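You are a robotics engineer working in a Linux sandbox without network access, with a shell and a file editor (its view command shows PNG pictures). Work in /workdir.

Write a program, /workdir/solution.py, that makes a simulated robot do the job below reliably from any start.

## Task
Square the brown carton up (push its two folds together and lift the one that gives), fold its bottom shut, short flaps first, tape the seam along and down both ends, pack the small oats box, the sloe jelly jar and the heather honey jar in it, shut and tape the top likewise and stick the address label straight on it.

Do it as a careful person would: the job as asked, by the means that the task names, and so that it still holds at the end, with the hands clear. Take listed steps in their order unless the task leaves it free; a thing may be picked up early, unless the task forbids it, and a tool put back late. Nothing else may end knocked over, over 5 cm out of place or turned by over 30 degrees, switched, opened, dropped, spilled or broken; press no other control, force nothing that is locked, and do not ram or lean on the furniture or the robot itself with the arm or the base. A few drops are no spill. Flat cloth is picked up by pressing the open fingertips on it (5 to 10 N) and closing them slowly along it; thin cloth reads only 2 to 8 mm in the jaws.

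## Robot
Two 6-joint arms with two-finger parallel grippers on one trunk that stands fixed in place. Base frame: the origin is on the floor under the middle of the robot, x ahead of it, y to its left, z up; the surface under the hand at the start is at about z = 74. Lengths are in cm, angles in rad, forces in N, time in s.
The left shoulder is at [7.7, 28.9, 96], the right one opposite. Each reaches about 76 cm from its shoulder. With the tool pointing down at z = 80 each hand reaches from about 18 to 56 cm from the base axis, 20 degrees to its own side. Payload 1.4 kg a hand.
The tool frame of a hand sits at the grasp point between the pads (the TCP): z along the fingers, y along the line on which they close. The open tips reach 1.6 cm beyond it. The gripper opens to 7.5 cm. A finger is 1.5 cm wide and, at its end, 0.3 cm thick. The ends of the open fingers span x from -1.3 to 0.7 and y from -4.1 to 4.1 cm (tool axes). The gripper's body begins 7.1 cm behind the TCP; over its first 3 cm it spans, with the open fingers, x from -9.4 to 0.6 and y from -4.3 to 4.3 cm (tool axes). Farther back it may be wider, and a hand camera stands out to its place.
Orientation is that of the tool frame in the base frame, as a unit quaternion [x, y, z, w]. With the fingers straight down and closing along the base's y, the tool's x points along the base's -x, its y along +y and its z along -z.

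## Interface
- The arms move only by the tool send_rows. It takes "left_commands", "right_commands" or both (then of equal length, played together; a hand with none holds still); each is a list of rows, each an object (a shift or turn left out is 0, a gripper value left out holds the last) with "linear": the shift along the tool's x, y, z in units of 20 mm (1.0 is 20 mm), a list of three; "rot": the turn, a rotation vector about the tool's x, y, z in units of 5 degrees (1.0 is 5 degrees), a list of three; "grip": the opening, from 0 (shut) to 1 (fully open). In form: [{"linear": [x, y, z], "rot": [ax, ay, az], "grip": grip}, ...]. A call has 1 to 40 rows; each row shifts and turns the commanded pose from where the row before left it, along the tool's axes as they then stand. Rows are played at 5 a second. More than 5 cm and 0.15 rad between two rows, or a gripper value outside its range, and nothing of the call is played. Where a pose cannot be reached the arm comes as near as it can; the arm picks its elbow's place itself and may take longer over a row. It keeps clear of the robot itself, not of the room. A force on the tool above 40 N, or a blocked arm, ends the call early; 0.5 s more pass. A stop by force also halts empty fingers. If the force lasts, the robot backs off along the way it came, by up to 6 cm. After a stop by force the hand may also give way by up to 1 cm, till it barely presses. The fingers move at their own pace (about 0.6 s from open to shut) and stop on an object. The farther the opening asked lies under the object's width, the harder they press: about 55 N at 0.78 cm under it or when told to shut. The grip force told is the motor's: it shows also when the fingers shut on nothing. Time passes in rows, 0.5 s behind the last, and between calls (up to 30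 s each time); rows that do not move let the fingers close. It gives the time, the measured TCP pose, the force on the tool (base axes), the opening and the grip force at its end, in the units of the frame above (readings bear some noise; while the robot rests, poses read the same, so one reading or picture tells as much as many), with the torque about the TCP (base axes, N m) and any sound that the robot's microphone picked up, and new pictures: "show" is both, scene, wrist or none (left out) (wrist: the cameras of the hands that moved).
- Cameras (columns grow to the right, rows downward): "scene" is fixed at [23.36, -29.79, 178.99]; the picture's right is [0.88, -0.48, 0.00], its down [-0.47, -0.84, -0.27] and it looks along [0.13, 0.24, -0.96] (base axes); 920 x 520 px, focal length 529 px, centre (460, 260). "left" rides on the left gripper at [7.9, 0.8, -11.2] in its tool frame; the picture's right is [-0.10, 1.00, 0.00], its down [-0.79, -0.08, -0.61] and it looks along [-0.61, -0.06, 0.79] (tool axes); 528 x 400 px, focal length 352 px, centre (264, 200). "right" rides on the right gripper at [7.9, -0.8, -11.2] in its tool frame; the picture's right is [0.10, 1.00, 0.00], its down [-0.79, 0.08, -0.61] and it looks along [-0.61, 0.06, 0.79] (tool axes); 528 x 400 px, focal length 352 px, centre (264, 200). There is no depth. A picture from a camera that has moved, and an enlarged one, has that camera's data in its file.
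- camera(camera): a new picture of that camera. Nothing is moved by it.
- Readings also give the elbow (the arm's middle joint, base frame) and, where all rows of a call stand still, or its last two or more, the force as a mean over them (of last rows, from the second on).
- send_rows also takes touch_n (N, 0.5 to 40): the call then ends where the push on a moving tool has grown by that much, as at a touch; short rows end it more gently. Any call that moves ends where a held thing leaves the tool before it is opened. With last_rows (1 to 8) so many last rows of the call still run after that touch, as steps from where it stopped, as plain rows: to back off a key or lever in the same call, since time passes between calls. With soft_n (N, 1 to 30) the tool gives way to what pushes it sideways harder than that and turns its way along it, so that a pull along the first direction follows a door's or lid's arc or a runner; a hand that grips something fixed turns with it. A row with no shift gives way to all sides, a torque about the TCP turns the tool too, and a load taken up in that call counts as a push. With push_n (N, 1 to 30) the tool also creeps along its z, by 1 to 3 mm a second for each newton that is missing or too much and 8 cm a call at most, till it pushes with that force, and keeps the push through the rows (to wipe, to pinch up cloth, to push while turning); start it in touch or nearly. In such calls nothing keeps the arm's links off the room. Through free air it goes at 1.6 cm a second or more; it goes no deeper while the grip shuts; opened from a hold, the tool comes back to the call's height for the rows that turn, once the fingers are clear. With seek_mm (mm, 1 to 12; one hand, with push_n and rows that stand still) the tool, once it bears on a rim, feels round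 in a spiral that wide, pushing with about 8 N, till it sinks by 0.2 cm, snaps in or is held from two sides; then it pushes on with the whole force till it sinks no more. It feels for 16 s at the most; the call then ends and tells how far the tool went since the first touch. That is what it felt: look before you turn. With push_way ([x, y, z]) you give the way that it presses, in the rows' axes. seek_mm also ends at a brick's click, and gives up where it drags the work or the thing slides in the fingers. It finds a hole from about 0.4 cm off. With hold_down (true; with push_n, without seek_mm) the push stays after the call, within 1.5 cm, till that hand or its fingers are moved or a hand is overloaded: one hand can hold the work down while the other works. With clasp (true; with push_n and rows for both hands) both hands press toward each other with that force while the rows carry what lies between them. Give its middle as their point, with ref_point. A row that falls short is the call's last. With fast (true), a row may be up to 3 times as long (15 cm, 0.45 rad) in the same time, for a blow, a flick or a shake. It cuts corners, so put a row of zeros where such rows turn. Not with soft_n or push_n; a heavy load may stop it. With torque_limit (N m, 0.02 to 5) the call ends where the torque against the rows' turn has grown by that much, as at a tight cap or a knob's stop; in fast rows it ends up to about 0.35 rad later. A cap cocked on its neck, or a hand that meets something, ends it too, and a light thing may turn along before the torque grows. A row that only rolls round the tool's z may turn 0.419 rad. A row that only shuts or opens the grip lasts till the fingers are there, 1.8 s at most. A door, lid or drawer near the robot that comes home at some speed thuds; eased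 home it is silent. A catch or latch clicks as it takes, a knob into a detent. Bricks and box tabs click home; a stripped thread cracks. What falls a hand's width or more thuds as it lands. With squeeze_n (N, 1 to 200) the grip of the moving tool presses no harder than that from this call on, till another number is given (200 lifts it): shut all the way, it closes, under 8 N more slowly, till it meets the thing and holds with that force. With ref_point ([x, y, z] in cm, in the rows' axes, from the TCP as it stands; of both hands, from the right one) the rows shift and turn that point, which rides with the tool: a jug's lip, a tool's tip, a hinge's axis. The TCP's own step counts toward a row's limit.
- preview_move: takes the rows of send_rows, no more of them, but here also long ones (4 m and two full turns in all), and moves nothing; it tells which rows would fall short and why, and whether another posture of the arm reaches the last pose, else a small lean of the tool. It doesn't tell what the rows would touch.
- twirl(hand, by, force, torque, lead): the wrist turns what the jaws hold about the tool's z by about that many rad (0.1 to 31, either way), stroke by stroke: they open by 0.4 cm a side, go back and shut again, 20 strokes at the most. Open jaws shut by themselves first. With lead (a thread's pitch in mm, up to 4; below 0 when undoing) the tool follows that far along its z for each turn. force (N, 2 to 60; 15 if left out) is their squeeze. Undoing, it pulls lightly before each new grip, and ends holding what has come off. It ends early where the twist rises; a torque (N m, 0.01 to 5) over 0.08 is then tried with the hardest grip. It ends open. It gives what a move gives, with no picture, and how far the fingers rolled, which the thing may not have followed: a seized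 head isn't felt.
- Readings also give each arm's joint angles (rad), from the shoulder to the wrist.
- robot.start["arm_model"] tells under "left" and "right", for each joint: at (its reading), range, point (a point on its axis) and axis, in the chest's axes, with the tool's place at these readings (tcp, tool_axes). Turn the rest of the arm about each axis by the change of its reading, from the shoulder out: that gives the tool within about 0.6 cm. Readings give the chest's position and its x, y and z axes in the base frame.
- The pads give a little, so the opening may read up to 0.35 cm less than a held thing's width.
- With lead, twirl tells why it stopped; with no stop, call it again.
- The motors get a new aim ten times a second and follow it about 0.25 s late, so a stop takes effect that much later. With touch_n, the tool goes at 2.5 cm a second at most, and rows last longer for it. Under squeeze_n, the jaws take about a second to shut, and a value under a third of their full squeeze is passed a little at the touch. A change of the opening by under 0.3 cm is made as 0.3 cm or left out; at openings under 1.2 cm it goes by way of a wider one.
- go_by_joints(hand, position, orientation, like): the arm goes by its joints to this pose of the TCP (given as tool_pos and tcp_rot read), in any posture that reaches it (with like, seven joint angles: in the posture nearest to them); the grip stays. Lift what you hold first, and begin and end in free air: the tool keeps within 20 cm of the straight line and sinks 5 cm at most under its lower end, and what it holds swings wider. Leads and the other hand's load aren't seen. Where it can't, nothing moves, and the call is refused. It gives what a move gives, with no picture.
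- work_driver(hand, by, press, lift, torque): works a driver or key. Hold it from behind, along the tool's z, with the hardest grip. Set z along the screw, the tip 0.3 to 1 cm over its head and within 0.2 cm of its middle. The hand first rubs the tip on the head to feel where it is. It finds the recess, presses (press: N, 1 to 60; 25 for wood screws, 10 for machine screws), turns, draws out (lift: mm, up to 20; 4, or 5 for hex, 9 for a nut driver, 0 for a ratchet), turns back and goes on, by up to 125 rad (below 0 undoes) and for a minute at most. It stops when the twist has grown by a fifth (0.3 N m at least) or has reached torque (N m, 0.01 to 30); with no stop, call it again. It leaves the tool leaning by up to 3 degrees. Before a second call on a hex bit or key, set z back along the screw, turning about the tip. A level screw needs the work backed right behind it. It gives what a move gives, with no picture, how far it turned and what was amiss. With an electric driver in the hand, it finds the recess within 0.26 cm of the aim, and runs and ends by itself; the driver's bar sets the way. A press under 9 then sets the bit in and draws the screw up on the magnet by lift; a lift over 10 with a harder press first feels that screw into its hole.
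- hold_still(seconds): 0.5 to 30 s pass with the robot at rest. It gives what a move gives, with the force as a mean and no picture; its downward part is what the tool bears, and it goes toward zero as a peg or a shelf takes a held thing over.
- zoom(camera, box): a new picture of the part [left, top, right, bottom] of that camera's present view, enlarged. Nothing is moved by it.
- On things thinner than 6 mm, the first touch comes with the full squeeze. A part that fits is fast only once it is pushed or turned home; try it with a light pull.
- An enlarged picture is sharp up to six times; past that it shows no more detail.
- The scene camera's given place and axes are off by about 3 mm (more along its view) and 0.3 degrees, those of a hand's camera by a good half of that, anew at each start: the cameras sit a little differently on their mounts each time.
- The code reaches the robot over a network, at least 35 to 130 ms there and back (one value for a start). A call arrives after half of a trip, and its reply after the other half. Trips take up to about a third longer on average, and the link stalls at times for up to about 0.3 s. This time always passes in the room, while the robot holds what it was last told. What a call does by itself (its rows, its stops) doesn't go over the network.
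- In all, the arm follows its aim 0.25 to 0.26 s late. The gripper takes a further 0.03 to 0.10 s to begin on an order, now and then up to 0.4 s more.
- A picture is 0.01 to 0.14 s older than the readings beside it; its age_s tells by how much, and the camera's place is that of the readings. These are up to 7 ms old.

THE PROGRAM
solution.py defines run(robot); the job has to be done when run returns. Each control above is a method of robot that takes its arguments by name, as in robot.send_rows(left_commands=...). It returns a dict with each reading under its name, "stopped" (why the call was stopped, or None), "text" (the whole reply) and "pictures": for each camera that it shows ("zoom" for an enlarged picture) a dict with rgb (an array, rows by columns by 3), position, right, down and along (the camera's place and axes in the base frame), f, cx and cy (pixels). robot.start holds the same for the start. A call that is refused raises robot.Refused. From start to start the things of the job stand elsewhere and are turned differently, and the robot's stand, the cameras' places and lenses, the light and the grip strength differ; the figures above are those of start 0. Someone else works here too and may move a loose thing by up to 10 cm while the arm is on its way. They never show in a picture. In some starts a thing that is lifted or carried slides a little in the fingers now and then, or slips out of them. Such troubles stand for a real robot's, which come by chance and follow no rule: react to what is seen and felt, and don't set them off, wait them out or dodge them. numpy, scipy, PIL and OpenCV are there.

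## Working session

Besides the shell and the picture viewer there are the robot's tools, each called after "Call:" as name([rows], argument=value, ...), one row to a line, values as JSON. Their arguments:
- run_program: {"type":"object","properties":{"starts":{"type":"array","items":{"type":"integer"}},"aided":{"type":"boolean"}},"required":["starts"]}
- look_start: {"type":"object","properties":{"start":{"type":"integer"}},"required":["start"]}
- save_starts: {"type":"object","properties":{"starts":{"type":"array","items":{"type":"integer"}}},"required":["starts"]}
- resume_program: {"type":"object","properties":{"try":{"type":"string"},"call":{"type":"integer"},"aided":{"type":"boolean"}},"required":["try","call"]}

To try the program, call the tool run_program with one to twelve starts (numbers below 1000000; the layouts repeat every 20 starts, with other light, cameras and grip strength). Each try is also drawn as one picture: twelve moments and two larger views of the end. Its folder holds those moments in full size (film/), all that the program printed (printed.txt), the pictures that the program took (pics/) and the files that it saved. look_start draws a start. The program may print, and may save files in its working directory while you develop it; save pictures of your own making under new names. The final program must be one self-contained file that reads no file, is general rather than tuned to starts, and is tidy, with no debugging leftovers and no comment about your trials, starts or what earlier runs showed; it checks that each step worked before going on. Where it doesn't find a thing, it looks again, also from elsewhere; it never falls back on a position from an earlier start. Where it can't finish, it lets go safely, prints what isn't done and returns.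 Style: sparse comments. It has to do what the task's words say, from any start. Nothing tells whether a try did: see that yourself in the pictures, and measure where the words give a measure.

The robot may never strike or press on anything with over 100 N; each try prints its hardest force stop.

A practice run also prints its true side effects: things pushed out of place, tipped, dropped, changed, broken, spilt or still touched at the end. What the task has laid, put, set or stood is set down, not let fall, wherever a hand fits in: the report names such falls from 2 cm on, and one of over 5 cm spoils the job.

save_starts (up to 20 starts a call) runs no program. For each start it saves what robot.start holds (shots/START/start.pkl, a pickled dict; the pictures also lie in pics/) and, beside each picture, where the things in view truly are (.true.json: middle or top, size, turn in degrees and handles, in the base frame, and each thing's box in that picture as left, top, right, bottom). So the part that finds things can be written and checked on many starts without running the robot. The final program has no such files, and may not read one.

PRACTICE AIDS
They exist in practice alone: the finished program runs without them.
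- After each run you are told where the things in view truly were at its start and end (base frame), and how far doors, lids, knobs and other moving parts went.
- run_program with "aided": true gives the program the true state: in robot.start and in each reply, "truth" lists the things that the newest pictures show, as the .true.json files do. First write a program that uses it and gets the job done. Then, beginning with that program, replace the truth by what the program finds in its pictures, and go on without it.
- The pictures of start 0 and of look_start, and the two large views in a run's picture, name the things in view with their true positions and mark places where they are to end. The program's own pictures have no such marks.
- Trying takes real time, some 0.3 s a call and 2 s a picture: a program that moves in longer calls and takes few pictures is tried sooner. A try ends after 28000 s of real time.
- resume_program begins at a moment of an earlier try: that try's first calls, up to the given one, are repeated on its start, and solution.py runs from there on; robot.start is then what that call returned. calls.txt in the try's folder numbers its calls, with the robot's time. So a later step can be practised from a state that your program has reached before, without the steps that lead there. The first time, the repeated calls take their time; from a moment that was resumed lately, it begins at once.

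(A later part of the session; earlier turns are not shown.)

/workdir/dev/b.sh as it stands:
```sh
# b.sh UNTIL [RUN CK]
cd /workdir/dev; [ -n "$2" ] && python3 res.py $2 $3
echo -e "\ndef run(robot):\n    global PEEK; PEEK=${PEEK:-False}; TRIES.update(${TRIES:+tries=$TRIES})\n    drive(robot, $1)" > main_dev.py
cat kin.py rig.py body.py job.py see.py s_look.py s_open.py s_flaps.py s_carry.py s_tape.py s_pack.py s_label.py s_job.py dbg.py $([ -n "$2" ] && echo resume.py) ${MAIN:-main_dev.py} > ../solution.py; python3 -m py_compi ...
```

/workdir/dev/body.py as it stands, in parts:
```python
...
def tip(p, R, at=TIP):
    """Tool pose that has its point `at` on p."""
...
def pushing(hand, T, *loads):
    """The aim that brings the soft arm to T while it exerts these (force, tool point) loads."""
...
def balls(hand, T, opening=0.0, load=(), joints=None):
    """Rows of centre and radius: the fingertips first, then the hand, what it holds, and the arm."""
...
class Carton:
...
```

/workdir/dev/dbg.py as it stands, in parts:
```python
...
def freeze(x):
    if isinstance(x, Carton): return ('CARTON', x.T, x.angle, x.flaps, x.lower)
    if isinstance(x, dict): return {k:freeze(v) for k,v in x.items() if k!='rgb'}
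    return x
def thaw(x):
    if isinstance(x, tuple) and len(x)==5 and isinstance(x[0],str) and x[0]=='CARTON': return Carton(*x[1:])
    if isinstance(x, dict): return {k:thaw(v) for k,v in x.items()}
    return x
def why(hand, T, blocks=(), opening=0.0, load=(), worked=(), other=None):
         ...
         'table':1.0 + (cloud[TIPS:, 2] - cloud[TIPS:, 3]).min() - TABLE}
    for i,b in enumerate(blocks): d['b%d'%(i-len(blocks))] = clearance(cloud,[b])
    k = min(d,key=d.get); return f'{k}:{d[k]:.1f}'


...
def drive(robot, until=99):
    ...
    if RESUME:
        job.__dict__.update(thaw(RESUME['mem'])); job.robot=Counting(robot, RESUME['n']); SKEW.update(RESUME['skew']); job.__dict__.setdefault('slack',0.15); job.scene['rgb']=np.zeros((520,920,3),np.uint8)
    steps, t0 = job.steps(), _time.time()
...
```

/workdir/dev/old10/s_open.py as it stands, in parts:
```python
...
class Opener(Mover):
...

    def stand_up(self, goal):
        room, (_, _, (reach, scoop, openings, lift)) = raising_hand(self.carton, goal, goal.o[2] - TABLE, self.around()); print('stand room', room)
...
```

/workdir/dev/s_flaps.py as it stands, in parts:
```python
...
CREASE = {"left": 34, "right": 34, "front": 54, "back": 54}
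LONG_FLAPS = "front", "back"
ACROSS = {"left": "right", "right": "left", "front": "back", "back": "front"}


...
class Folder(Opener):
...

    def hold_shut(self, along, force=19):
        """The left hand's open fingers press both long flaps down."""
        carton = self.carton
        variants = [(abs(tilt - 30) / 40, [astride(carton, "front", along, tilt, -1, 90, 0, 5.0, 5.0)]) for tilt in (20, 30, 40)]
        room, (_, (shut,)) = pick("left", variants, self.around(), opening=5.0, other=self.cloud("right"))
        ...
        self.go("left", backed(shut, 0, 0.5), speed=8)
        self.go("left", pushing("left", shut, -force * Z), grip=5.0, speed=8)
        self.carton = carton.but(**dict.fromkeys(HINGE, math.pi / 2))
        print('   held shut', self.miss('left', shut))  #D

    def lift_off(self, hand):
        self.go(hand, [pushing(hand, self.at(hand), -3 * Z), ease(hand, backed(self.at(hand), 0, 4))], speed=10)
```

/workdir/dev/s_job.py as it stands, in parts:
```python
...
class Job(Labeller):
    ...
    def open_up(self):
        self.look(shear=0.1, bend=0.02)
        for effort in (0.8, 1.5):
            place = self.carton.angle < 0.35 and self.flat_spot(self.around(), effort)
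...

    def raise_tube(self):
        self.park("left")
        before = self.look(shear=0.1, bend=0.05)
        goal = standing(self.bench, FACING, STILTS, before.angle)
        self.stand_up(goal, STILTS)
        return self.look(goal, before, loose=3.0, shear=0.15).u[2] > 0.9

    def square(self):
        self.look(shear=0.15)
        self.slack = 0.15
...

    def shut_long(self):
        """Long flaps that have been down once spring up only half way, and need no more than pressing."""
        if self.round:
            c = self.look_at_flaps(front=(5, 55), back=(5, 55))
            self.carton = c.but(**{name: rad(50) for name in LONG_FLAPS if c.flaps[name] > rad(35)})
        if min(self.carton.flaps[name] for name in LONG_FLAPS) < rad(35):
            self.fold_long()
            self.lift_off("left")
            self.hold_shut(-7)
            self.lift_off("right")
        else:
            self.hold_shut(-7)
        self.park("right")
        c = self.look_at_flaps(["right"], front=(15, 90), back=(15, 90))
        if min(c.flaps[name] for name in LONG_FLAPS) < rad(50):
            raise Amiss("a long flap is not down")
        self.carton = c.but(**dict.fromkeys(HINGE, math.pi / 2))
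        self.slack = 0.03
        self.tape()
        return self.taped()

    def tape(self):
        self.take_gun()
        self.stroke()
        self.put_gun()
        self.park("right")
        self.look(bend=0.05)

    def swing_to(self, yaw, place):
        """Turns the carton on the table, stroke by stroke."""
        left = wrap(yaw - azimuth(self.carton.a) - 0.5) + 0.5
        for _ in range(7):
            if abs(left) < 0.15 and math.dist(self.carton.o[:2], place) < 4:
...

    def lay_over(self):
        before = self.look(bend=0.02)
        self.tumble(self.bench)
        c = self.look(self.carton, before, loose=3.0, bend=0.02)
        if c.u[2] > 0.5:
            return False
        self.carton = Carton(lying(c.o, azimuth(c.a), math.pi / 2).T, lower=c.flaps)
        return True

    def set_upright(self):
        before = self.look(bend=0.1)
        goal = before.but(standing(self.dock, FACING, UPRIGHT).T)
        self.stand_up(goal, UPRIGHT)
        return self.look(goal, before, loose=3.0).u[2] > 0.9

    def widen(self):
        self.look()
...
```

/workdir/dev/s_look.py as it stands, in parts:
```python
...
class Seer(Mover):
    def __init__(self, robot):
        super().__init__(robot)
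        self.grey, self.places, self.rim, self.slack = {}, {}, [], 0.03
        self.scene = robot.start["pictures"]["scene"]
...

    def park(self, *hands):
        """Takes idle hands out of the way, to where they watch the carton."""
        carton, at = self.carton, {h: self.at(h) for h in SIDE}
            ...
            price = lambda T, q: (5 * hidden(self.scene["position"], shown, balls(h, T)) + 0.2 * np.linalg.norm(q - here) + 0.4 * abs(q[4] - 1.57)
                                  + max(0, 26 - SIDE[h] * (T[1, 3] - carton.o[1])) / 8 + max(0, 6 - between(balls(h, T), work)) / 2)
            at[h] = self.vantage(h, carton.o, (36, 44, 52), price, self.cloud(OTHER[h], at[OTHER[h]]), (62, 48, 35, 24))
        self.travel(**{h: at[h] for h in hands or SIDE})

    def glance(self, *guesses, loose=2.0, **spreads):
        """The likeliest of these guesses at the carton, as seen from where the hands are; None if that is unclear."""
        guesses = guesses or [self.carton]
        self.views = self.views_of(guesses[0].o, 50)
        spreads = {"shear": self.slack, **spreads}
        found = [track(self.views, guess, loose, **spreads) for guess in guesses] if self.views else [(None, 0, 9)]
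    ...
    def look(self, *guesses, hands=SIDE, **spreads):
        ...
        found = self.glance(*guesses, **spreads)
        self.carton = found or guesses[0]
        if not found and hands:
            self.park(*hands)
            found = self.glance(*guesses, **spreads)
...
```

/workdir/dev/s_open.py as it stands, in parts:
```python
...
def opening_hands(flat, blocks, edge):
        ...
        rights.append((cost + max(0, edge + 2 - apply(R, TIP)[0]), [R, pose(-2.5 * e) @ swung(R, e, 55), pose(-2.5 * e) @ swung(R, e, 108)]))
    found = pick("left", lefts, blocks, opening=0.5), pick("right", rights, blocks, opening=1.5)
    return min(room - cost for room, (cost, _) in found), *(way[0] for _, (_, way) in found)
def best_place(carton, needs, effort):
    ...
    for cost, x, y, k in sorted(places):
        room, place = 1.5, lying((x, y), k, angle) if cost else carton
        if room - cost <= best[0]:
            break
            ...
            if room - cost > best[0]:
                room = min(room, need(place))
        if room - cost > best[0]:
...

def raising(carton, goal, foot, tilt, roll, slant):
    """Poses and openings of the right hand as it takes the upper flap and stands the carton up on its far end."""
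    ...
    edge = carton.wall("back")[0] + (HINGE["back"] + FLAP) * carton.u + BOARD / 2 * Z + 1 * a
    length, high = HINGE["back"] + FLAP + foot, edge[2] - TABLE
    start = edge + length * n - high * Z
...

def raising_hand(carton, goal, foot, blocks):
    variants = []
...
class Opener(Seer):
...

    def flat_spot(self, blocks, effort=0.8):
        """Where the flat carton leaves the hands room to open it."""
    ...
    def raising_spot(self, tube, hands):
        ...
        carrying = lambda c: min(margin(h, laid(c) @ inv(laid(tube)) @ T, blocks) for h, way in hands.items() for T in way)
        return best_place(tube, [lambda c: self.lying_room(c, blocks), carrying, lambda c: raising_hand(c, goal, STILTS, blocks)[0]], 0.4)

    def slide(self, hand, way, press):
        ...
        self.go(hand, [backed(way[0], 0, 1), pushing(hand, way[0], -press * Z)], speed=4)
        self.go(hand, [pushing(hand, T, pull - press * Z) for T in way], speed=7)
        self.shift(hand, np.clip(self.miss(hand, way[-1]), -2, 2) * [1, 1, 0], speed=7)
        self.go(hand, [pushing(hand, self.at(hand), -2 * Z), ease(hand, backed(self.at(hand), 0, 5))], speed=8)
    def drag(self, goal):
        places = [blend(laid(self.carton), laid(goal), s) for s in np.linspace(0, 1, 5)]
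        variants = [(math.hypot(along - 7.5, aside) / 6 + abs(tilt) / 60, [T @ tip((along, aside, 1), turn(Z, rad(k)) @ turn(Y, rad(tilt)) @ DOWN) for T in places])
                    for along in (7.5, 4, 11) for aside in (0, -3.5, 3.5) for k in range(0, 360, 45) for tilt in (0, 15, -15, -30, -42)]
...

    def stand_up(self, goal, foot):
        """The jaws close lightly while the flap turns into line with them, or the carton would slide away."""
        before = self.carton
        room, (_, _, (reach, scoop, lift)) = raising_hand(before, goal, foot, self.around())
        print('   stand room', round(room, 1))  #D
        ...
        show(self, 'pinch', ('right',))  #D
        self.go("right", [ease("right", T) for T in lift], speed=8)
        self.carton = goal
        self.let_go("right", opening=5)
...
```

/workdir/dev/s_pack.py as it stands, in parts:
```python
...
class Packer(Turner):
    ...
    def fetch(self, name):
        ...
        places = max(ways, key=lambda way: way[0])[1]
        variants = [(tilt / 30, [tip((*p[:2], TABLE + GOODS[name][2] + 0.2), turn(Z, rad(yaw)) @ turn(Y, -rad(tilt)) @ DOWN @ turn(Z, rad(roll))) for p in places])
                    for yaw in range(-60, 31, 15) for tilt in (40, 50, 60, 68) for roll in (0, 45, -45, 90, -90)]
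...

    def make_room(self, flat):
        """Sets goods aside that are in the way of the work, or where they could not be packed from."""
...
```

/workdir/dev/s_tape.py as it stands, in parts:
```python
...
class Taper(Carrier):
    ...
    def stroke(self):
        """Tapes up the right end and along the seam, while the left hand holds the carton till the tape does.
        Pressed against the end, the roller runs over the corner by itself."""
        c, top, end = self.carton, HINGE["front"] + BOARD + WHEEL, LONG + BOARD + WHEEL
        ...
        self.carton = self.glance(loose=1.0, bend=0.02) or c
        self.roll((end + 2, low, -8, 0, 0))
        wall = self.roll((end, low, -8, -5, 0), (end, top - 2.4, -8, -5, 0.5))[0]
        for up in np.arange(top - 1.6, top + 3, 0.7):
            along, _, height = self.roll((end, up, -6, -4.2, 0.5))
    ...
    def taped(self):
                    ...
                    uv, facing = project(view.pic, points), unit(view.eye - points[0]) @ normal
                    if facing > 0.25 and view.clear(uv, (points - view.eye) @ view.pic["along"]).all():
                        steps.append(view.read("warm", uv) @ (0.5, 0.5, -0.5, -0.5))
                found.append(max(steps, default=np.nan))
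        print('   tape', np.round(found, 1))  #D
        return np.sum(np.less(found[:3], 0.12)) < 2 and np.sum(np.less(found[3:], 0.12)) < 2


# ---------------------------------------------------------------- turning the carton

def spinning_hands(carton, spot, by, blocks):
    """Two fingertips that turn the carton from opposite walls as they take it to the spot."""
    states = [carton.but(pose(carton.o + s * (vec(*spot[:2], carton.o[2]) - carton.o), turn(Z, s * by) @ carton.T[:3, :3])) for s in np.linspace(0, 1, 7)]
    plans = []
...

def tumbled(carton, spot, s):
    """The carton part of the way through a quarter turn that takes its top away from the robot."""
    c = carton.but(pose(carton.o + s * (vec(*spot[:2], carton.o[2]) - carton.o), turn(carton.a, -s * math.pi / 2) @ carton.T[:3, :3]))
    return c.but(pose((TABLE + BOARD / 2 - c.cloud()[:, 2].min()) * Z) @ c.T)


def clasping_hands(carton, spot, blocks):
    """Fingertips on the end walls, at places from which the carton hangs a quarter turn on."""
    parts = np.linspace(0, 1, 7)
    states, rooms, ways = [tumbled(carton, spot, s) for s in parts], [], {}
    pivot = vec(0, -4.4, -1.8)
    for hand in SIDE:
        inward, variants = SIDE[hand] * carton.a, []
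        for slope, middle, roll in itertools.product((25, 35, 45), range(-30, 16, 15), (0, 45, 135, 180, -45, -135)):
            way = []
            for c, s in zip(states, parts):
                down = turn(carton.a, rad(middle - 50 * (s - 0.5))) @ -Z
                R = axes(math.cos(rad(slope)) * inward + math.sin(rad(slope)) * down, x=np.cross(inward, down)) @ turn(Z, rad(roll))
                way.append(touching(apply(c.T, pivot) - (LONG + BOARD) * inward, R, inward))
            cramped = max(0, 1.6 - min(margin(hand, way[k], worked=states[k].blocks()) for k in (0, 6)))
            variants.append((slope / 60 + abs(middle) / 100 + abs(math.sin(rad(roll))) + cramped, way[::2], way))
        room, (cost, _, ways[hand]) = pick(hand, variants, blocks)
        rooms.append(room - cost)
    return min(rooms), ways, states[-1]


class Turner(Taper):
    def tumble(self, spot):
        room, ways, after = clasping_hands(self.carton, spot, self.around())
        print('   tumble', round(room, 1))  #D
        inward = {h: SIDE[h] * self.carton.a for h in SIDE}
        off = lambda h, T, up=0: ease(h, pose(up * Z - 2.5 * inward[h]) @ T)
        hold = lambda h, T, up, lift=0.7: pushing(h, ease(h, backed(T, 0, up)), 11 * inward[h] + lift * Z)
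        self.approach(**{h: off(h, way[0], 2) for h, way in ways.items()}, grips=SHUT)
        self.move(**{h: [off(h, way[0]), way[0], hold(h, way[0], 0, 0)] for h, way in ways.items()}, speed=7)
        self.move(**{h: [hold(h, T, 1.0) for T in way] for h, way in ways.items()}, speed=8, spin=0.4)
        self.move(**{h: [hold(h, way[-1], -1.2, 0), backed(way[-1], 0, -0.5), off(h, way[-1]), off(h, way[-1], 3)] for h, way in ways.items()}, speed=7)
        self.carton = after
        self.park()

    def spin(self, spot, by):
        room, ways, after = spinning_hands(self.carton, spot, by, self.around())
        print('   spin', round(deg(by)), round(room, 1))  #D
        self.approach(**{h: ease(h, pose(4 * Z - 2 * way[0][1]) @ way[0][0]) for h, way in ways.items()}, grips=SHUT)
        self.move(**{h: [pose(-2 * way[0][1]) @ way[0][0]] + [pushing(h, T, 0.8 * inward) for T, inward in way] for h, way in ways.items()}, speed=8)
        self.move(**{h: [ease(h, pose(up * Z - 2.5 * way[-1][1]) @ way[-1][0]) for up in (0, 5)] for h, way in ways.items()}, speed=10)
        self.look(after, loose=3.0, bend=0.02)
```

```bash
cd /workdir/dev; cat > p1.py <<'E'
from ed import *
cut('s_pack.py','        variants = [(tilt / 30, [tip((*p[:2]','    def make_room','''        out = unit(places[0] - places[-1])
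        hook = out * (1.2 + min(GOODS[name][:2] / 2 / np.abs(turn(Z, -x[2]) @ out + 1e-6)[:2])) + (TABLE + GOODS[name][2] - 0.3) * Z
        variants = [(tilt / 30 + abs(roll) / 100, [tip(p * [1, 1, 0] + hook, turn(Z, rad(yaw)) @ turn(Y, -rad(tilt)) @ DOWN @ turn(Z, rad(roll))) for p in places])
                    for yaw in range(-60, 31, 10) for tilt in (40, 50, 56, 62, 68) for roll in (0, 25, -25, 45, -45, 90, -90)]
        room, (_, way) = pick("left", variants, blocks)
        print('   fetch', places[-1], max(w[0] for w in ways), round(room, 1), way[0][:3,:3].round(2).tolist())  #D
        self.travel(left=ease("left", backed(way[0], 0, 3)), grips=SHUT)
        self.settle("left", ease("left", backed(way[0], 0, 3)), tries=1)
        self.slide("left", way, 9)
        self.find(name, "left", places[-1])

''')
sub('s_open.py',("        self.shift(hand, np.clip(self.miss(hand, way[-1]), -2, 2)","        show(self, 'slid', (hand,))  #D\n        self.shift(hand, np.clip(self.miss(hand, way[-1]), -2, 2)"),
("        self.go(hand, [pushing(hand, T, pull - press * Z) for T in way], speed=7)","        show(self, 'pressed', (hand,))  #D\n        self.go(hand, [pushing(hand, T, pull - press * Z) for T in way], speed=7)"),
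# drag overshoot
("        places = [blend(laid(self.carton), laid(goal), s) for s in np.linspace(0, 1, 5)]\n","        start, end = laid(self.carton), laid(goal)\n        places = [blend(start, pose(1.3 * unit(end[:3, 3] - start[:3, 3] + 1e-6)) @ end, s) for s in np.linspace(0, 1, 5)]\n"),
('pick("left", lefts, blocks, opening=0.5), pick("right", rights, blocks, opening=1.5)','pick("left", lefts, blocks, 3.5, opening=0.5), pick("right", rights, blocks, 3.5, opening=1.5)'),
('''        room, place = 1.5, lying((x, y), k, angle) if cost else carton
''','''        room, place = 2.1, lying((x, y), k, angle) if cost else carton
'''),
("                room = min(room, need(place))","                room = min(room, (found := need(place)), 1.05 + 0.3 * found)"),
("def flat_spot(self, blocks, effort=0.8)","def flat_spot(self, blocks, effort=1.1)"),("for effort in (0.8, 1.5):","for effort in (1.1, 1.6):"),
("lambda c: raising_hand(c, goal, STILTS, blocks)[0]], 0.4)","lambda c: raising_hand(c, goal, STILTS, blocks)[0]], 0.6)"))

# three-point tumble
cut('s_tape.py','def tumbled(carton','    def spin(self','''def tumbled(carton, spot, s):
    """The carton part of the way through a quarter turn that takes its top away from the robot and its middle to the spot."""
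    local = apply(inv(carton.T), carton.cloud()[:, :3])
    middle = (local.min(0) + local.max(0)) / 2
    yaw = turn(Z, s * wrap(FACING - azimuth(carton.a)))
    at = (1 - s) * apply(carton.T, middle) + s * vec(*spot, 0)
    c = carton.but(tip(at, yaw @ turn(carton.a, -s * math.pi / 2) @ carton.T[:3, :3], middle))
    return c.but(pose((TABLE + BOARD / 2 - c.cloud()[:, 2].min()) * Z) @ c.T)


def clasping_hands(carton, spot, blocks):
    """Fingertips on the end walls: the open left pair turns the carton, and the shut right pair is its pivot."""
    parts = np.linspace(0, 1, 7)
    states, rooms, ways = [tumbled(carton, spot, s) for s in parts], [], {}
    for hand, sweeps, rolls in (("left", (90,), (-90,)), ("right", (0, 45), range(0, 360, 45))):
        variants = []
        for slope, middle, sweep, roll in itertools.product((25, 33, 42), range(-30, 31, 15), sweeps, rolls):
            way = []
            for c, s in zip(states, parts):
                inward = SIDE[hand] * c.a
                down = turn(c.a, rad(middle - sweep * (s - 0.5))) @ -Z
                R = axes(math.cos(rad(slope)) * inward + math.sin(rad(slope)) * down, x=np.cross(inward, down)) @ turn(Z, rad(roll))
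                way.append(touching(c.o - (LONG + BOARD) * inward, R, inward))
            cramped = max(0, 1.6 - min(margin(hand, way[k], opening=CLASP[hand], worked=states[k].blocks()) for k in (0, 6)))
            variants.append((slope / 60 + abs(middle) / 100 + abs(math.sin(rad(roll))) / 2 + cramped, way[::2], way))
        room, (cost, _, ways[hand]) = pick(hand, variants, blocks, 3.0, opening=CLASP[hand])
        rooms.append(room - cost)
    return min(rooms), ways, states


class Turner(Taper):
    def tumble(self, spot):
        room, ways, states = clasping_hands(self.carton, spot, self.around())
        print('   tumble', round(room, 1))  #D
        off = lambda h, k, up=0: ease(h, pose(up * Z - 2.5 * SIDE[h] * states[k].a) @ ways[h][k])
        hold = lambda h, k, up, lift: pushing(h, ease(h, backed(ways[h][k], 0, up)), 10 * SIDE[h] * states[k].a + lift * Z)
        self.approach(**{h: off(h, 0, 2) for h in SIDE}, grips=CLASP)
        self.move(**{h: [off(h, 0), ways[h][0], hold(h, 0, 0, 0)] for h in SIDE}, speed=7)
        if PEEK: self.peek()  #D
        self.maybe = [self.carton, states[-1]]
        self.move(**{h: [hold(h, k, 1.3, 0.7) for k in range(7)] for h in SIDE}, speed=8, spin=0.4)
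        if PEEK: self.peek()  #D
        self.move(**{h: hold(h, 6, -0.6, -1) for h in SIDE}, speed=5)
        if PEEK: self.peek()  #D
        self.move(**{h: [backed(ways[h][6], 0, -0.3), off(h, 6), off(h, 6, 3)] for h in SIDE}, speed=7)
        self.carton = states[-1]
        self.park()

''')
sub('s_tape.py',("# ---------------------------------------------------------------- turning the carton\n","# ---------------------------------------------------------------- turning the carton\n\nCLASP = {\"left\": 4.5, \"right\": 0.0}\n\n"),
('''    def spin(self, spot, by):
        room, ways, after = spinning_hands(self.carton, spot, by, self.around())
        print('   spin', round(deg(by)), round(room, 1))  #D
''','''    def spin(self, spot, by):
        """Turns the carton by this angle, or by the part of it that the hands have room for."""
        plans = []
        for part in (1, 0.75, 0.55, 0.35):
            plans.append(spinning_hands(self.carton, spot, part * by, self.around()))
            if plans[-1][0] > 0.3:
                break
        room, ways, after = max(plans, key=lambda plan: plan[0])
        print('   spin', round(deg(by)), part, round(room, 1))  #D
'''))
sub('s_look.py',("self.grey, self.places, self.rim, self.slack = {}, {}, [], 0.03","self.grey, self.places, self.rim, self.maybe, self.slack = {}, {}, [], [], 0.03"),
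('''        guesses = guesses or [self.carton]
        found = self.glance(*guesses, **spreads)
        self.carton = found or guesses[0]''','''        guesses = guesses or self.maybe or [self.carton]
        if guesses is self.maybe:
            spreads["loose"] = 3.0
        found = self.glance(*guesses, **spreads)
        self.carton = found or guesses[0]'''),
('''        self.carton = found
        return found
''','''        self.carton, self.maybe = found, []
        return found
'''))
sub('s_open.py',('''        self.go("right", [ease("right", T) for T in lift], speed=8)
''','''        self.maybe = [goal, before]
        self.go("right", [ease("right", T) for T in lift], speed=8)
'''))
cut('s_job.py','    def raise_tube','    def square','''    def raise_tube(self):
        self.park("left")
        before = self.look(shear=0.15, bend=0.05)
        if before.u[2] < 0.9:
            self.stand_up(standing(self.bench, FACING, STILTS, before.angle))
            self.look(shear=0.15)
        return self.carton.u[2] > 0.9

''')
cut('s_job.py','    def lay_over','    def widen','''    def lay_over(self):
        if self.look(bend=0.02).u[2] > 0.5:
            self.tumble(self.bench)
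            self.look(bend=0.02)
        c = self.carton
        if c.u[2] < 0.5:
            self.carton = Carton(lying(c.o, azimuth(c.a), math.pi / 2).T, lower=c.flaps)
        return c.u[2] < 0.5

    def set_upright(self):
        if self.look(bend=0.05).u[2] < 0.5:
            self.tumble(self.dock)
            self.look(bend=0.05)
        return self.carton.u[2] > 0.5

''')
sub('s_job.py',("for _ in range(7):","for _ in range(10):"))
sub('s_tape.py',("self.maybe = [self.carton, states[-1]]","self.maybe = [states[-1], self.carton]"))
# the foot of the raised tube is always the stilts
sub('s_open.py',("def raising(carton, goal, foot, tilt, roll, slant)","def raising(carton, goal, tilt, roll, slant)"),("FLAP + foot,","FLAP + STILTS,"),
("def raising_hand(carton, goal, foot, blocks)","def raising_hand(carton, goal, blocks)"),("raising(carton, goal, foot, tilt","raising(carton, goal, tilt"),
("raising_hand(c, goal, STILTS, blocks)","raising_hand(c, goal, blocks)"),("def stand_up(self, goal, foot)","def stand_up(self, goal)"),("raising_hand(before, goal, foot, self","raising_hand(before, goal, self"))
sub('dbg.py',("job.__dict__.setdefault('slack',0.15);","job.__dict__.setdefault('maybe',[]);"),
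("    if isinstance(x, dict): return {k:freeze","    if isinstance(x, list) and x and isinstance(x[0], Carton): return [freeze(v) for v in x]\n    if isinstance(x, dict): return {k:freeze"),
("    if isinstance(x, dict): return {k:thaw","    if isinstance(x, list) and x and isinstance(x[0], tuple) and isinstance(x[0][0], str): return [thaw(v) for v in x]\n    if isinstance(x, dict): return {k:thaw"))
E
python3 p1.py; cat > t1.py <<'E'
exec(open('off.py').read())
for r in ('117_start46','117_start50','117_start59','117_start43'):
    j=at_ck(r,9); t=time.time()
    room,ways,st=clasping_hands(j.carton,j.bench,j.around()); c=st[-1]
    print(r,round(room,1),c.o.round(1),[why(h,w[k],j.around(),CLASP[h]) for h,w in ways.items() for k in (0,6)],ways['left'][3][:3,:3].T.round(2).tolist())
    c=Carton(lying(c.o, azimuth(c.a), math.pi / 2).T, lower=c.flaps)
    room,ways,st=clasping_hands(c,j.dock,j.around()); c=st[-1]
    print('   ',round(room,1),c.o.round(1),c.u.round(2),[why(h,w[k],j.around(),CLASP[h]) for h,w in ways.items() for k in (0,6)],round(time.time()-t,1))
E
python3 t1.py
```

```text
Traceback (most recent call last):
  File "/workdir/dev/p1.py", line 14, in <module>
    sub('s_open.py',("        self.shift(hand, np.clip(self.miss(hand, way[-1]), -2, 2)","        show(self, 'slid', (hand,))  #D\n        self.shift(hand, np.clip(self.miss(hand, way[-1]), -2, 2)"),
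    ~~~^^^^^^^^^^^^^^^^^^^^^^^^^^^^^^^^^^^^^^^^^^^^^^^^^^^^^^^^^^^^^^^^^^^^^^^^^^^^^^^^^^^^^^^^^^^^^^^^^^^^^^^^^^^^^^^^^^^^^^^^^^^^^^^^^^^^^^^^^^^^^^^^^^^^^^^^^^^^^^^^^^^^^^^^^^^^^^^^^^^^^^^^^^^^^^^^
  File "/workdir/dev/ed.py", line 4, in sub
    assert a in s,(f,a)
           ^^^^^^
AssertionError: ('s_open.py', 'for effort in (0.8, 1.5):')
Traceback (most recent call last):
  File "/workdir/dev/t1.py", line 4, in <module>
    room,ways,st=clasping_hands(j.carton,j.bench,j.around()); c=st[-1]
                                                                ~~^^^^
TypeError: 'Carton' object is not subscriptable
```

```bash
cd /workdir/dev; cat > ed.py <<'E'
def sub(f,*pairs):
    s=open('/workdir/dev/'+f).read()
    for a,b in pairs:
        if a not in s: print('MISSING',f,a[:90]); continue
        s=s.replace(a,b)
    open('/workdir/dev/'+f,'w').write(s)
def cut(f,a,b,new):
    s=open('/workdir/dev/'+f).read()
    if a not in s or (b and b not in s[s.index(a)+1:]): return print('MISSING cut',f,a[:90])
    i=s.index(a); j=s.index(b,i+1) if b else len(s)
    open('/workdir/dev/'+f,'w').write(s[:i]+new+s[j:])
E
echo "sub('s_job.py',('for effort in (0.8, 1.5):','for effort in (1.1, 1.6):'))" >> p1.py; python3 p1.py; python3 t1.py 2>&1 | tail -12
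```

```text
MISSING cut s_pack.py         variants = [(tilt / 30, [tip((*p[:2]
MISSING s_open.py for effort in (0.8, 1.5):
117_start46 2.1 [ 41.6 -12.2  82. ] ['stand:6.2', 'table:4.6', 'j3:7.9', 'b-3:9.1'] [[-0.1, 0.41, -0.91], [0.97, 0.24, 0.0], [0.21, -0.88, -0.42]]
    -0.0 [35.  -9.  79.4] [0. 0. 1.] ['stand:6.0', 'b-9:2.2', 'j3:3.9', 'table:7.0'] 0.9
117_start50 0.8 [ 36.  -15.2  81.9] ['stand:4.5', 'b-13:1.9', 'j3:10.1', 'b-14:8.0'] [[-0.33, 0.35, -0.88], [0.94, 0.23, -0.26], [0.11, -0.91, -0.41]]
    0.8 [ 30.5 -11.   79.5] [0. 0. 1.] ['stand:3.3', 'b-11:3.3', 'j3:3.1', 'stand:6.6'] 0.8
117_start59 -0.1 [ 41.6 -12.2  81.9] ['b-11:2.7', 'b-11:1.1', 'j3:7.0', 'j3:7.4'] [[-0.53, 0.32, -0.78], [0.85, 0.18, -0.5], [-0.02, -0.93, -0.37]]
    -1.4 [37.  -9.  79.4] [0. 0. 1.] ['b-11:1.4', 'b-11:1.0', 'table:5.6', 'j3:3.9'] 0.8
117_start43 0.9 [ 41.6 -12.2  81.9] ['stand:4.0', 'b-10:3.1', 'j3:8.1', 'b-5:9.4'] [[0.05, 0.69, -0.72], [0.94, 0.21, 0.26], [0.33, -0.69, -0.65]]
    -1.5 [35.  -9.  79.4] [0. 0. 1.] ['b-10:1.3', 'b-10:-0.5', 'table:5.6', 'table:4.8'] 0.9
```

```bash
cd /workdir/dev; cat > p1.py <<'E'
from ed import *
sub('s_tape.py',("touching(c.o - (LONG + BOARD) * inward, R, inward)","touching(c.o + pivot * c.u - (LONG + BOARD) * inward, R, inward)"),
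("    states, rooms, ways = [tumbled(carton, spot, s) for s in parts], [], {}\n","    states, rooms, ways = [tumbled(carton, spot, s) for s in parts], [], {}\n    pivot = 0.0 if carton.u[2] > 0.5 else 1.3\n"),
("itertools.product((25, 33, 42), range(-30, 31, 15), sweeps","itertools.product((25, 33, 40), range(-30, 31, 15), sweeps"))
sub('dbg.py',("    for i,b in enumerate(blocks): d['b%d'%(i-len(blocks))] = clearance(cloud,[b])","    for i,b in enumerate(blocks): d['b(%d,%d)'%tuple(inv(b[0])[:2,3])] = clearance(cloud,[b])"))
E
python3 p1.py; cat > t1.py <<'E'
exec(open('off.py').read())
for r in ('117_start46','117_start50','117_start59','117_start43'):
    j=at_ck(r,9); print(r,{k:v[:2].round().tolist() for k,v in j.places.items() if k not in('gun','leaflet')},j.dock)
    c=tumbled(j.carton,j.bench,1); c=Carton(lying(c.o, azimuth(c.a), math.pi / 2).T, lower=c.flaps)
    for dy in (0,-2,-4):
      room,ways,st=clasping_hands(c,j.dock+(0,dy),j.around()); T=ways['left'][6]
      print('   ',round(room,1),[why('left',ways['left'][k],j.around(),4.5) for k in (0,2,4,6)],balls('left',T)[38].round(0),T[:3,2].round(2))
E
python3 t1.py
```

```text
117_start46 {'label': [55.0, 18.0], 'oats': [40.0, 27.0], 'honey': [24.0, 15.0], 'sloe': [29.0, 25.0]} [35. -9.]
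    0.8 ['stand:5.1', 'b(23,14):6.8', 'b(28,24):5.8', 'b(28,24):2.7'] [30. 19. 82.  2.] [-0.27 -0.85 -0.45]
    0.7 ['stand:5.1', 'b(23,14):6.7', 'b(23,14):5.6', 'b(23,14):2.5'] [30. 17. 82.  2.] [-0.27 -0.85 -0.45]
    0.5 ['stand:5.1', 'b(23,14):6.7', 'b(23,14):5.6', 'b(23,14):2.3'] [30. 15. 82.  2.] [-0.27 -0.85 -0.45]
117_start50 {'label': [50.0, -3.0], 'oats': [35.0, 13.0], 'honey': [33.0, 25.0], 'sloe': [42.0, 23.0]} [ 30.5 -11. ]
    0.8 ['stand:1.9', 'b(35,13):4.1', 'b(35,13):5.0', 'stand:3.2'] [24. 16. 80.  2.] [-0.19 -0.9  -0.39]
    1.0 ['b(35,13):3.9', 'b(35,13):6.0', 'b(35,13):5.9', 'b(35,13):4.1'] [25. 15. 81.  2.] [-0.37 -0.87 -0.32]
    1.0 ['b(35,13):3.9', 'b(35,13):6.1', 'b(35,13):5.8', 'b(35,13):4.1'] [25. 13. 81.  2.] [-0.37 -0.87 -0.32]
117_start59 {'label': [58.0, 8.0], 'honey': [36.0, 17.0], 'sloe': [34.0, 28.0], 'oats': [46.0, 17.0]} [37. -9.]
    -0.5 ['b(36,17):1.7', 'b(36,17):3.5', 'b(36,17):3.3', 'b(36,17):1.4'] [32. 19. 82.  2.] [-0.27 -0.85 -0.45]
    -0.5 ['b(36,17):1.7', 'b(36,17):3.7', 'b(36,17):3.4', 'b(36,17):1.3'] [32. 17. 82.  2.] [-0.27 -0.85 -0.45]
    -0.2 ['b(36,17):1.7', 'b(36,17):3.8', 'b(36,17):3.7', 'b(36,17):1.9'] [32. 15. 82.  2.] [-0.27 -0.85 -0.45]
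117_start43 {'label': [47.0, 25.0], 'oats': [33.0, 28.0], 'honey': [31.0, 15.0], 'sloe': [41.0, 37.0]} [35. -9.]
    -1.0 ['b(30,15):0.3', 'b(30,15):1.3', 'b(30,15):0.9', 'b(30,15):0.0'] [28. 18. 80.  2.] [-0.19 -0.9  -0.39]
    -2.0 ['b(30,15):-0.0', 'b(30,15):1.1', 'b(30,15):0.7', 'b(30,15):-0.6'] [28. 16. 81.  2.] [-0.32 -0.94 -0.14]
    -2.1 ['b(30,15):-0.0', 'b(30,15):1.1', 'b(30,15):0.7', 'b(30,15):-0.7'] [28. 14. 81.  2.] [-0.32 -0.94 -0.14]
```

```bash
cd /workdir/dev; cat > p1.py <<'E'
from ed import *
cut('s_tape.py','def clasping_hands','class Turner','''def clasping_hands(carton, spot, blocks):
    """Fingertips on the end walls: one hand's open pair turns the carton, and the other's shut pair is its pivot."""
    parts = np.linspace(0, 1, 7)
    states, pivot = [tumbled(carton, spot, s) for s in parts], 0.0 if carton.u[2] > 0.5 else 1.3

    def clasp(hand, opening):
        variants = []
        for slope, middle, sweep, roll in itertools.product((25, 33, 40, 47), range(-30, 41, 10), (90,) if opening else (30,), (90, -90) if opening else range(0, 360, 45)):
            way = []
            for c, s in zip(states, parts):
                inward = SIDE[hand] * c.a
                down = turn(c.a, rad(middle - sweep * (s - 0.5))) @ -Z
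                R = axes(math.cos(rad(slope)) * inward + math.sin(rad(slope)) * down, x=np.cross(inward, down)) @ turn(Z, rad(roll))
                way.append(touching(c.o + pivot * c.u - (LONG + BOARD) * inward, R, inward))
            cramped = max(0, 1.6 - min(margin(hand, way[k], opening=opening, worked=states[k].blocks()) for k in (0, 6)))
            variants.append((slope / 60 + abs(middle) / 100 + cramped, way[::2], way))
        room, (cost, _, way) = pick(hand, variants, blocks, 3.0, opening=opening)
        return room - cost, way
    plans = []
    for hand in SIDE:
        openings = {hand: 4.5, OTHER[hand]: 0.0}
        found = {h: clasp(h, openings[h]) for h in SIDE}
        print('      clasp', hand, [round(room, 1) for room, _ in found.values()])  #D
        plans.append((min(room for room, _ in found.values()), {h: way for h, (_, way) in found.items()}, openings, states))
    return max(plans, key=lambda plan: plan[0])


''')
sub('s_tape.py',('\nCLASP = {"left": 4.5, "right": 0.0}\n\n',''),("room, ways, states = clasping_hands","room, ways, openings, states = clasping_hands"),("grips=CLASP","grips=openings"))
E
python3 p1.py; cat > t1.py <<'E'
exec(open('off.py').read())
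for r in ('117_start46','117_start50','117_start59','117_start43','117_start54'):
    j=at_ck(r,9 if r[-2:]!='54' else 7); print(r,j.bench,j.dock); t=time.time()
    clasping_hands(j.carton,j.bench,j.around())
    c=tumbled(j.carton,j.bench,1); c=Carton(lying(c.o, azimuth(c.a), math.pi / 2).T, lower=c.flaps)
    room,ways,op,st=clasping_hands(c,j.dock,j.around())
    print('   ',round(room,1),op,[why(h,ways[h][k],j.around(),op[h]) for h in SIDE for k in (0,6)],round(time.time()-t,1))
E
python3 t1.py
```

```text
117_start46 [ 38. -13.] [35. -9.]
      clasp left [2.6, 2.4]
      clasp right [2.6, 1.9]
      clasp left [1.3, 2.5]
      clasp right [2.6, 2.1]
    2.1 {'right': 4.5, 'left': 0.0} ['stand:6.0', 'table:3.2', 'table:3.1', 'table:3.0'] 2.7
117_start50 [ 32.5 -16. ] [ 30.5 -11. ]
      clasp left [1.5, 2.4]
      clasp right [2.3, 1.9]
      clasp left [1.5, 2.5]
      clasp right [2.0, 2.1]
    2.0 {'right': 4.5, 'left': 0.0} ['stand:3.2', 'stand:3.3', 'table:3.1', 'table:3.1'] 2.7
117_start59 [ 38. -13.] [37. -9.]
      clasp left [0.7, 2.4]
      clasp right [2.6, 1.8]
      clasp left [0.2, 2.5]
      clasp right [2.5, 2.1]
    2.1 {'right': 4.5, 'left': 0.0} ['table:3.3', 'b(36,17):3.0', 'table:3.1', 'table:3.0'] 2.6
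117_start43 [ 38. -13.] [35. -9.]
      clasp left [1.2, 2.4]
      clasp right [2.6, 1.8]
      clasp left [-0.5, 2.5]
      clasp right [2.3, 2.1]
    2.1 {'right': 4.5, 'left': 0.0} ['stand:4.5', 'b(30,15):3.2', 'table:3.1', 'table:3.0'] 2.7
117_start54 [ 42. -13.] [42. -9.]
      clasp left [0.5, 2.2]
      clasp right [2.6, 1.8]
      clasp left [0.2, 2.4]
      clasp right [2.3, 1.9]
    1.9 {'right': 4.5, 'left': 0.0} ['b(40,14):6.9', 'b(40,14):3.1', 'table:3.3', 'table:4.2'] 2.6
```

```bash
cd /workdir/dev; grep -B1 'tape \[' /workdir/runs/117_start50/log.txt | grep -o 'look#[0-9]*'; cat > t1.py <<'E'
exec(open('off.py').read())
import re
log=open(rundir('117_start50')+'/log.txt').read()
n=[int(k) for k in re.findall(r'look#(\d+)[^\n]*\n *tape',log)]
LG=logged('117_start50'); ims=[]
for i in (n[1]+1,n[1]+3):
    f,l=LG[i-1]; p=load(f); im=p['rgb']; ims.append(cv2.resize(im,(528,400)) if im.shape[1]==528 else cv2.resize(im[:,116:804],(528,400)))
grid(ims,2,528); print(ims[0][150:260:10,264].tolist())
E
python3 t1.py
```

```text
look#113
look#165
[[218, 161, 109], [220, 161, 110], [221, 162, 110], [223, 165, 113], [222, 162, 111], [182, 142, 102], [189, 148, 109], [197, 156, 113], [196, 154, 114], [190, 149, 109], [173, 134, 100]]
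```

View /workdir/pics/z.jpg

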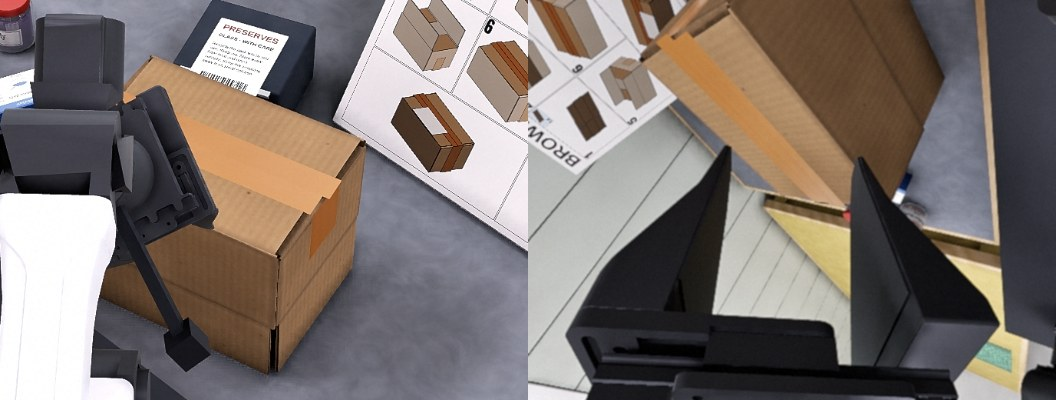

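```bash
cd /workdir/dev; cat > p1.py <<'E'
from ed import *
cut('s_tape.py','def clasping_hands','class Turner','''CLASP = {"left": 0.0, "right": 4.5}


def clasping_hands(carton, spot, blocks):
    """Fingertips on the end walls: the right hand's open pair turns the carton, and the left's shut pair is its pivot."""
    parts = np.linspace(0, 1, 7)
    states, pivot, ways = [tumbled(carton, spot, s) for s in parts], 0.0 if carton.u[2] > 0.5 else 1.3, {}
    for hand, sweep, rolls in (("left", 30, range(0, 360, 45)), ("right", 90, (90, -90))):
        variants = []
        for slope, middle, roll in itertools.product((25, 33, 40, 47), range(-30, 41, 10), rolls):
            way = []
            for c, s in zip(states, parts):
                inward = SIDE[hand] * c.a
                down = turn(c.a, rad(middle - sweep * (s - 0.5))) @ -Z
                R = axes(math.cos(rad(slope)) * inward + math.sin(rad(slope)) * down, x=np.cross(inward, down)) @ turn(Z, rad(roll))
                way.append(touching(c.o + pivot * c.u - (LONG + BOARD) * inward, R, inward))
            cramped = max(0, 1.6 - min(margin(hand, way[k], opening=CLASP[hand], worked=states[k].blocks()) for k in (0, 6)))
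            variants.append((slope / 60 + abs(middle) / 100 + cramped, way[::2], way))
        room, (cost, _, ways[hand]) = pick(hand, variants, blocks, 3.0, opening=CLASP[hand])
        print('   clasp', hand, round(room, 1), round(cost, 1))  #D
    return ways, states


''')
sub('s_tape.py',("room, ways, openings, states = clasping_hands","ways, states = clasping_hands"),("grips=openings","grips=CLASP"),("        print('   tumble', round(room, 1))  #D\n",""),
('''        self.roll((end + 2, low, -8, 0, 0))
''','''        self.roll((end + 2, low, -8, 0, 0))
        self.go("left", pushing("left", self.pressing, 3.5 * c.a - HOLD * Z), speed=6)
'''),
('''        Pressed against the end, the roller runs over the corner by itself."""''','''        Pressed against the end, the roller runs over the corner by itself; the left hand leans against it, or the carton would tip."""'''),
("if facing > 0.25 and","if facing > 0.18 and"),
('''steps.append(view.read("warm", uv) @ (0.5, 0.5, -0.5, -0.5))''','''warm, gloss = (view.read(layer, uv) @ (0.5, 0.5, -0.5, -0.5) for layer in ("warm", "light"))
                        steps.append(abs(warm) + max(0, gloss))'''),
("np.less(found[:3], 0.12)) < 2 and np.sum(np.less(found[3:], 0.12)) < 2","np.less(found[:3], 0.13)) < 2 and np.sum(np.less(found[3:], 0.13)) < 2"))
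sub('s_flaps.py',('''    def hold_shut(self, along, force=19):''','''    def hold_shut(self):'''),('astride(carton, "front", along, tilt, -1, 90','astride(carton, "front", -6, tilt, -1, 90'),
('''        self.go("left", pushing("left", shut, -force * Z), grip=5.0, speed=8)
        self.carton = carton.but(**dict.fromkeys(HINGE, math.pi / 2))
''','''        self.go("left", pushing("left", shut, -HOLD * Z), grip=5.0, speed=8)
        self.carton, self.pressing = carton.but(**dict.fromkeys(HINGE, math.pi / 2)), shut
'''),
('LONG_FLAPS = "front", "back"\n','LONG_FLAPS = "front", "back"\nHOLD = 19\n'),
('''    def lift_off(self''','''    def stands_up(self, name):
        """Whether the latest views show card where this flap would stand out from the shut carton."""
        c = self.carton
        hull = boxes([(frame, size + 1.6) for frame, size in c.panels().values()])
        for angle in (0, 15, 30):
            points, found = np.array([on_flap(c, name, along, r, angle)[0] for along in range(-9, 10, 2) for r in (4.5, 6.5)]), []
            for view in self.views:
                uv = project(view.pic, points)
                found += [*view.read("brown", uv)[view.clear(uv, (points - view.eye) @ view.pic["along"]) & (view.cast(uv, *hull)[1] < 0)]]
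            print('   stands', name, angle, len(found), round(np.mean(found or [0]), 2))  #D
            if len(found) > 5 and np.mean(found) > 0.75:
                return True
        return False

    def lift_off(self'''))
sub('s_look.py',('''    def park(self, *hands):
        """Takes idle hands out of the way, to where they watch the carton."""''','''    def park(self, *hands, facing=None):
        """Takes idle hands out of the way, to where they watch the carton, if need be from a given side."""'''),
('''max(0, 6 - between(balls(h, T), work)) / 2)
''','''max(0, 6 - between(balls(h, T), work)) / 2
                                  + (0 if facing is None else 8 * max(0, 0.7 - unit(apply(T, mount(h)[0]) - carton.o) @ facing)))
'''))
cut('s_job.py','    def shut_long','    def swing_to','''    def shut_long(self):
        """Long flaps that have been down once spring up only half way, and need no more than pressing."""
        if self.round == 0:
            self.unfolded = True
        else:
            self.look_at_flaps(**dict.fromkeys(LONG_FLAPS, (5, 55) if self.unfolded else (55, 90)))
        if self.unfolded:
            self.fold_long()
            self.lift_off("left")
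            self.hold_shut()
            self.lift_off("right")
        else:
            self.carton = self.carton.but(front=rad(50), back=rad(50))
            self.hold_shut()
        self.park("right")
        self.look(hands=["right"], bend=0.02)
        self.unfolded = self.round < 2 and any(self.stands_up(name) for name in LONG_FLAPS)
        if self.unfolded:
            raise Amiss("a long flap is not down")
        self.slack = 0.03
        return self.tape()

    def tape(self):
        self.take_gun()
        self.stroke()
        self.put_gun()
        self.park("right", facing=self.carton.a)
        self.look(bend=0.05)
        return self.taped()

''')
sub('s_job.py',('''        self.hold_shut(-7)
        self.tape()
        return self.taped()''','''        self.hold_shut()
        return self.tape()'''))
E
python3 p1.py; cat > t1.py <<'E'
exec(open('off.py').read())
for r,k in (('117_start46',8),('117_start50',8),('117_start43',18),('117_start54',7)):
    j=at_ck(r,k); c=j.carton
    for al in (-7,-6,-5):
      out=[]
      for tilt in (20,30,40):
        L=balls('left',astride(c,'front',al,tilt,-1,90,0,5.,5.),5)
        G=ease('right',gun_at(c.o+3.2*c.a+6.7*c.u,-c.a,5)@GRIP); R=balls('right',G,2.4,np.column_stack([apply(inv(GRIP),GUN[:,:3]),GUN[:,3]]))
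        out.append(round(between(L,R),1))
      print(r,al,out,end='; ')
    print()
E
python3 t1.py; PEEK=True TRIES=2 ./b.sh 12 117_start59 9
```

```text
117_start46 -7 [2.5, 5.1, 6.9]; 117_start46 -6 [1.6, 4.2, 5.9]; 117_start46 -5 [0.7, 3.3, 5.0]; 
117_start50 -7 [2.2, 5.2, 6.9]; 117_start50 -6 [1.3, 4.2, 5.9]; 117_start50 -5 [0.4, 3.3, 5.0]; 
117_start43 -7 [3.0, 4.7, 6.4]; 117_start43 -6 [2.0, 3.7, 5.5]; 117_start43 -5 [0.9, 2.8, 4.5]; 
117_start54 -7 [2.8, 5.2, 7.0]; 117_start54 -6 [1.9, 4.3, 6.0]; 117_start54 -5 [0.9, 3.4, 5.1]; 
117_start59 call 357
built
```

Call:
resume_program(try="117_start59", call=357, aided=true)

```text
start 59: the program ran to its end; ended at 561 s after 46 calls; force stops 0; side effects: none; picture: runs/119_start59/film.png
truly, at the start (base frame, cm): small oats box middle [54.9, -5.8, 75.8], turned -6.0 degrees; brown carton inside top [48.7, -24.1, 81.8], turned -88.0 degrees; sloe jelly jar middle [33.0, 0.1, 77.1], turned -14.0 degrees; heather honey jar middle [39.1, 9.5, 77.1], turned -95.0 degrees; address label middle [57.8, 8.0, 81.5], turned -90.0 degrees; brown carton left bottom flap middle [44.5, -20.8, 74.8], turned to 0.0 degrees (shut 90.0, open 0.0); brown carton front bottom flap middle [44.2, -24.3, 74.2], turned to 0.0 degrees (shut 90.0, open 0.0); brown carton left wall middle [53.0, -20.4, 74.8], turned to 2.0 degrees (shut 90.0, open 0.0); brown carton back bottom flap middle [44.8, -39.3, 75.1], turned to 0.0 degrees (shut 90.0, open 0.0); brown carton left top flap middle [61.5, -20.1, 74.8], turned to 0.0 degrees (shut 90.0, open 0.0); brown carton back wall middle [53.7, -38.9, 75.1], turned to 178.0 degrees (shut 90.0, open 0.0); brown carton front top flap middle [62.0, -23.6, 74.2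], turned to 0.0 degrees (shut 90.0, open 0.0)
truly, at the end (base frame, cm): brown carton middle [46.9, -11.2, 86.6], turned 104.0 degrees; small oats box middle [46.2, 17.2, 75.8], turned -18.0 degrees; brown carton inside top [39.4, -13.1, 91.1], turned 104.0 degrees; sloe jelly jar middle [34.6, 27.0, 77.1], turned 25.0 degrees; heather honey jar middle [36.9, 17.0, 77.1], turned -70.0 degrees; address label middle [57.8, 8.0, 81.5], turned -90.0 degrees; brown carton left wall middle [42.1, -23.8, 86.6], turned to 89.0 degrees (shut 90.0, open 0.0); brown carton left bottom flap middle [41.3, -20.1, 91.2], turned to 91.1 degrees (shut 90.0, open 0.0); brown carton back bottom flap middle [35.6, -13.8, 91.7], turned to 90.3 degrees (shut 90.0, open 0.0); brown carton back wall middle [31.9, -14.7, 86.6], turned to 91.0 degrees (shut 90.0, open 0.0); brown carton left top flap middle [42.2, -23.9, 78.2], turned to -0.7 degrees (shut 90.0, open 0.0); brown carton right wall middle [36.6, -2.1, 86.6], turned to 89.0 degrees (shut 90.0, open 0.0); brown carton right bottom flap middle [37.5, -5.8, 91.3], turned to 90.1 degrees (shut 90.0, open 0.0); brown carton front bottom flap middle [43.2, -12.1, 91.7], turned to 90.3 degrees (shut 90.0, open 0.0); brown carton back top flap middle [32.0, -14.7, 77.8], turned to 0.8 degrees (shut 90.0, open 0.0); brown carton right top flap middle [36.7, -2.2, 78.2], turned to 0.5 degrees (shut 90.0, open 0.0)
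truly, parts that move: brown carton left bottom flap turns from 90 (shut) to 0 (open) degrees: 0 at the start, -0.4 to 171.8 on the way, 91.1 at the end; brown carton front bottom flap turns from 90 (shut) to 0 (open) degrees: 0 at the start, -1 to 90.4 on the way, 90.3 at the end; brown carton left wall turns from 90 (shut) to 0 (open) degrees: 2 at the start, 2 to 135 on the way, 89 at the end; brown carton back bottom flap turns from 90 (shut) to 0 (open) degrees: 0 at the start, -7.4 to 90.4 on the way, 90.3 at the end; brown carton left top flap turns from 90 (shut) to 0 (open) degrees: 0 at the start, -1.3 to 1.6 on the way, -0.7 at the end; brown carton back wall turns from 90 (shut) to 0 (open) degrees: 178 at the start, 45 to 178 on the way, 91 at the end; brown carton front top flap turns from 90 (shut) to 0 (open) degrees: 0 at the start, 0 to 4.5 on the way, 1.1 at the end; brown carton back top flap turns from 90 (shut) to 0 (open) degrees: 0 at the start, 0 to 3.6 on the way, 0.8 at the end
FAILED 9 lay it on its side it did not work
```

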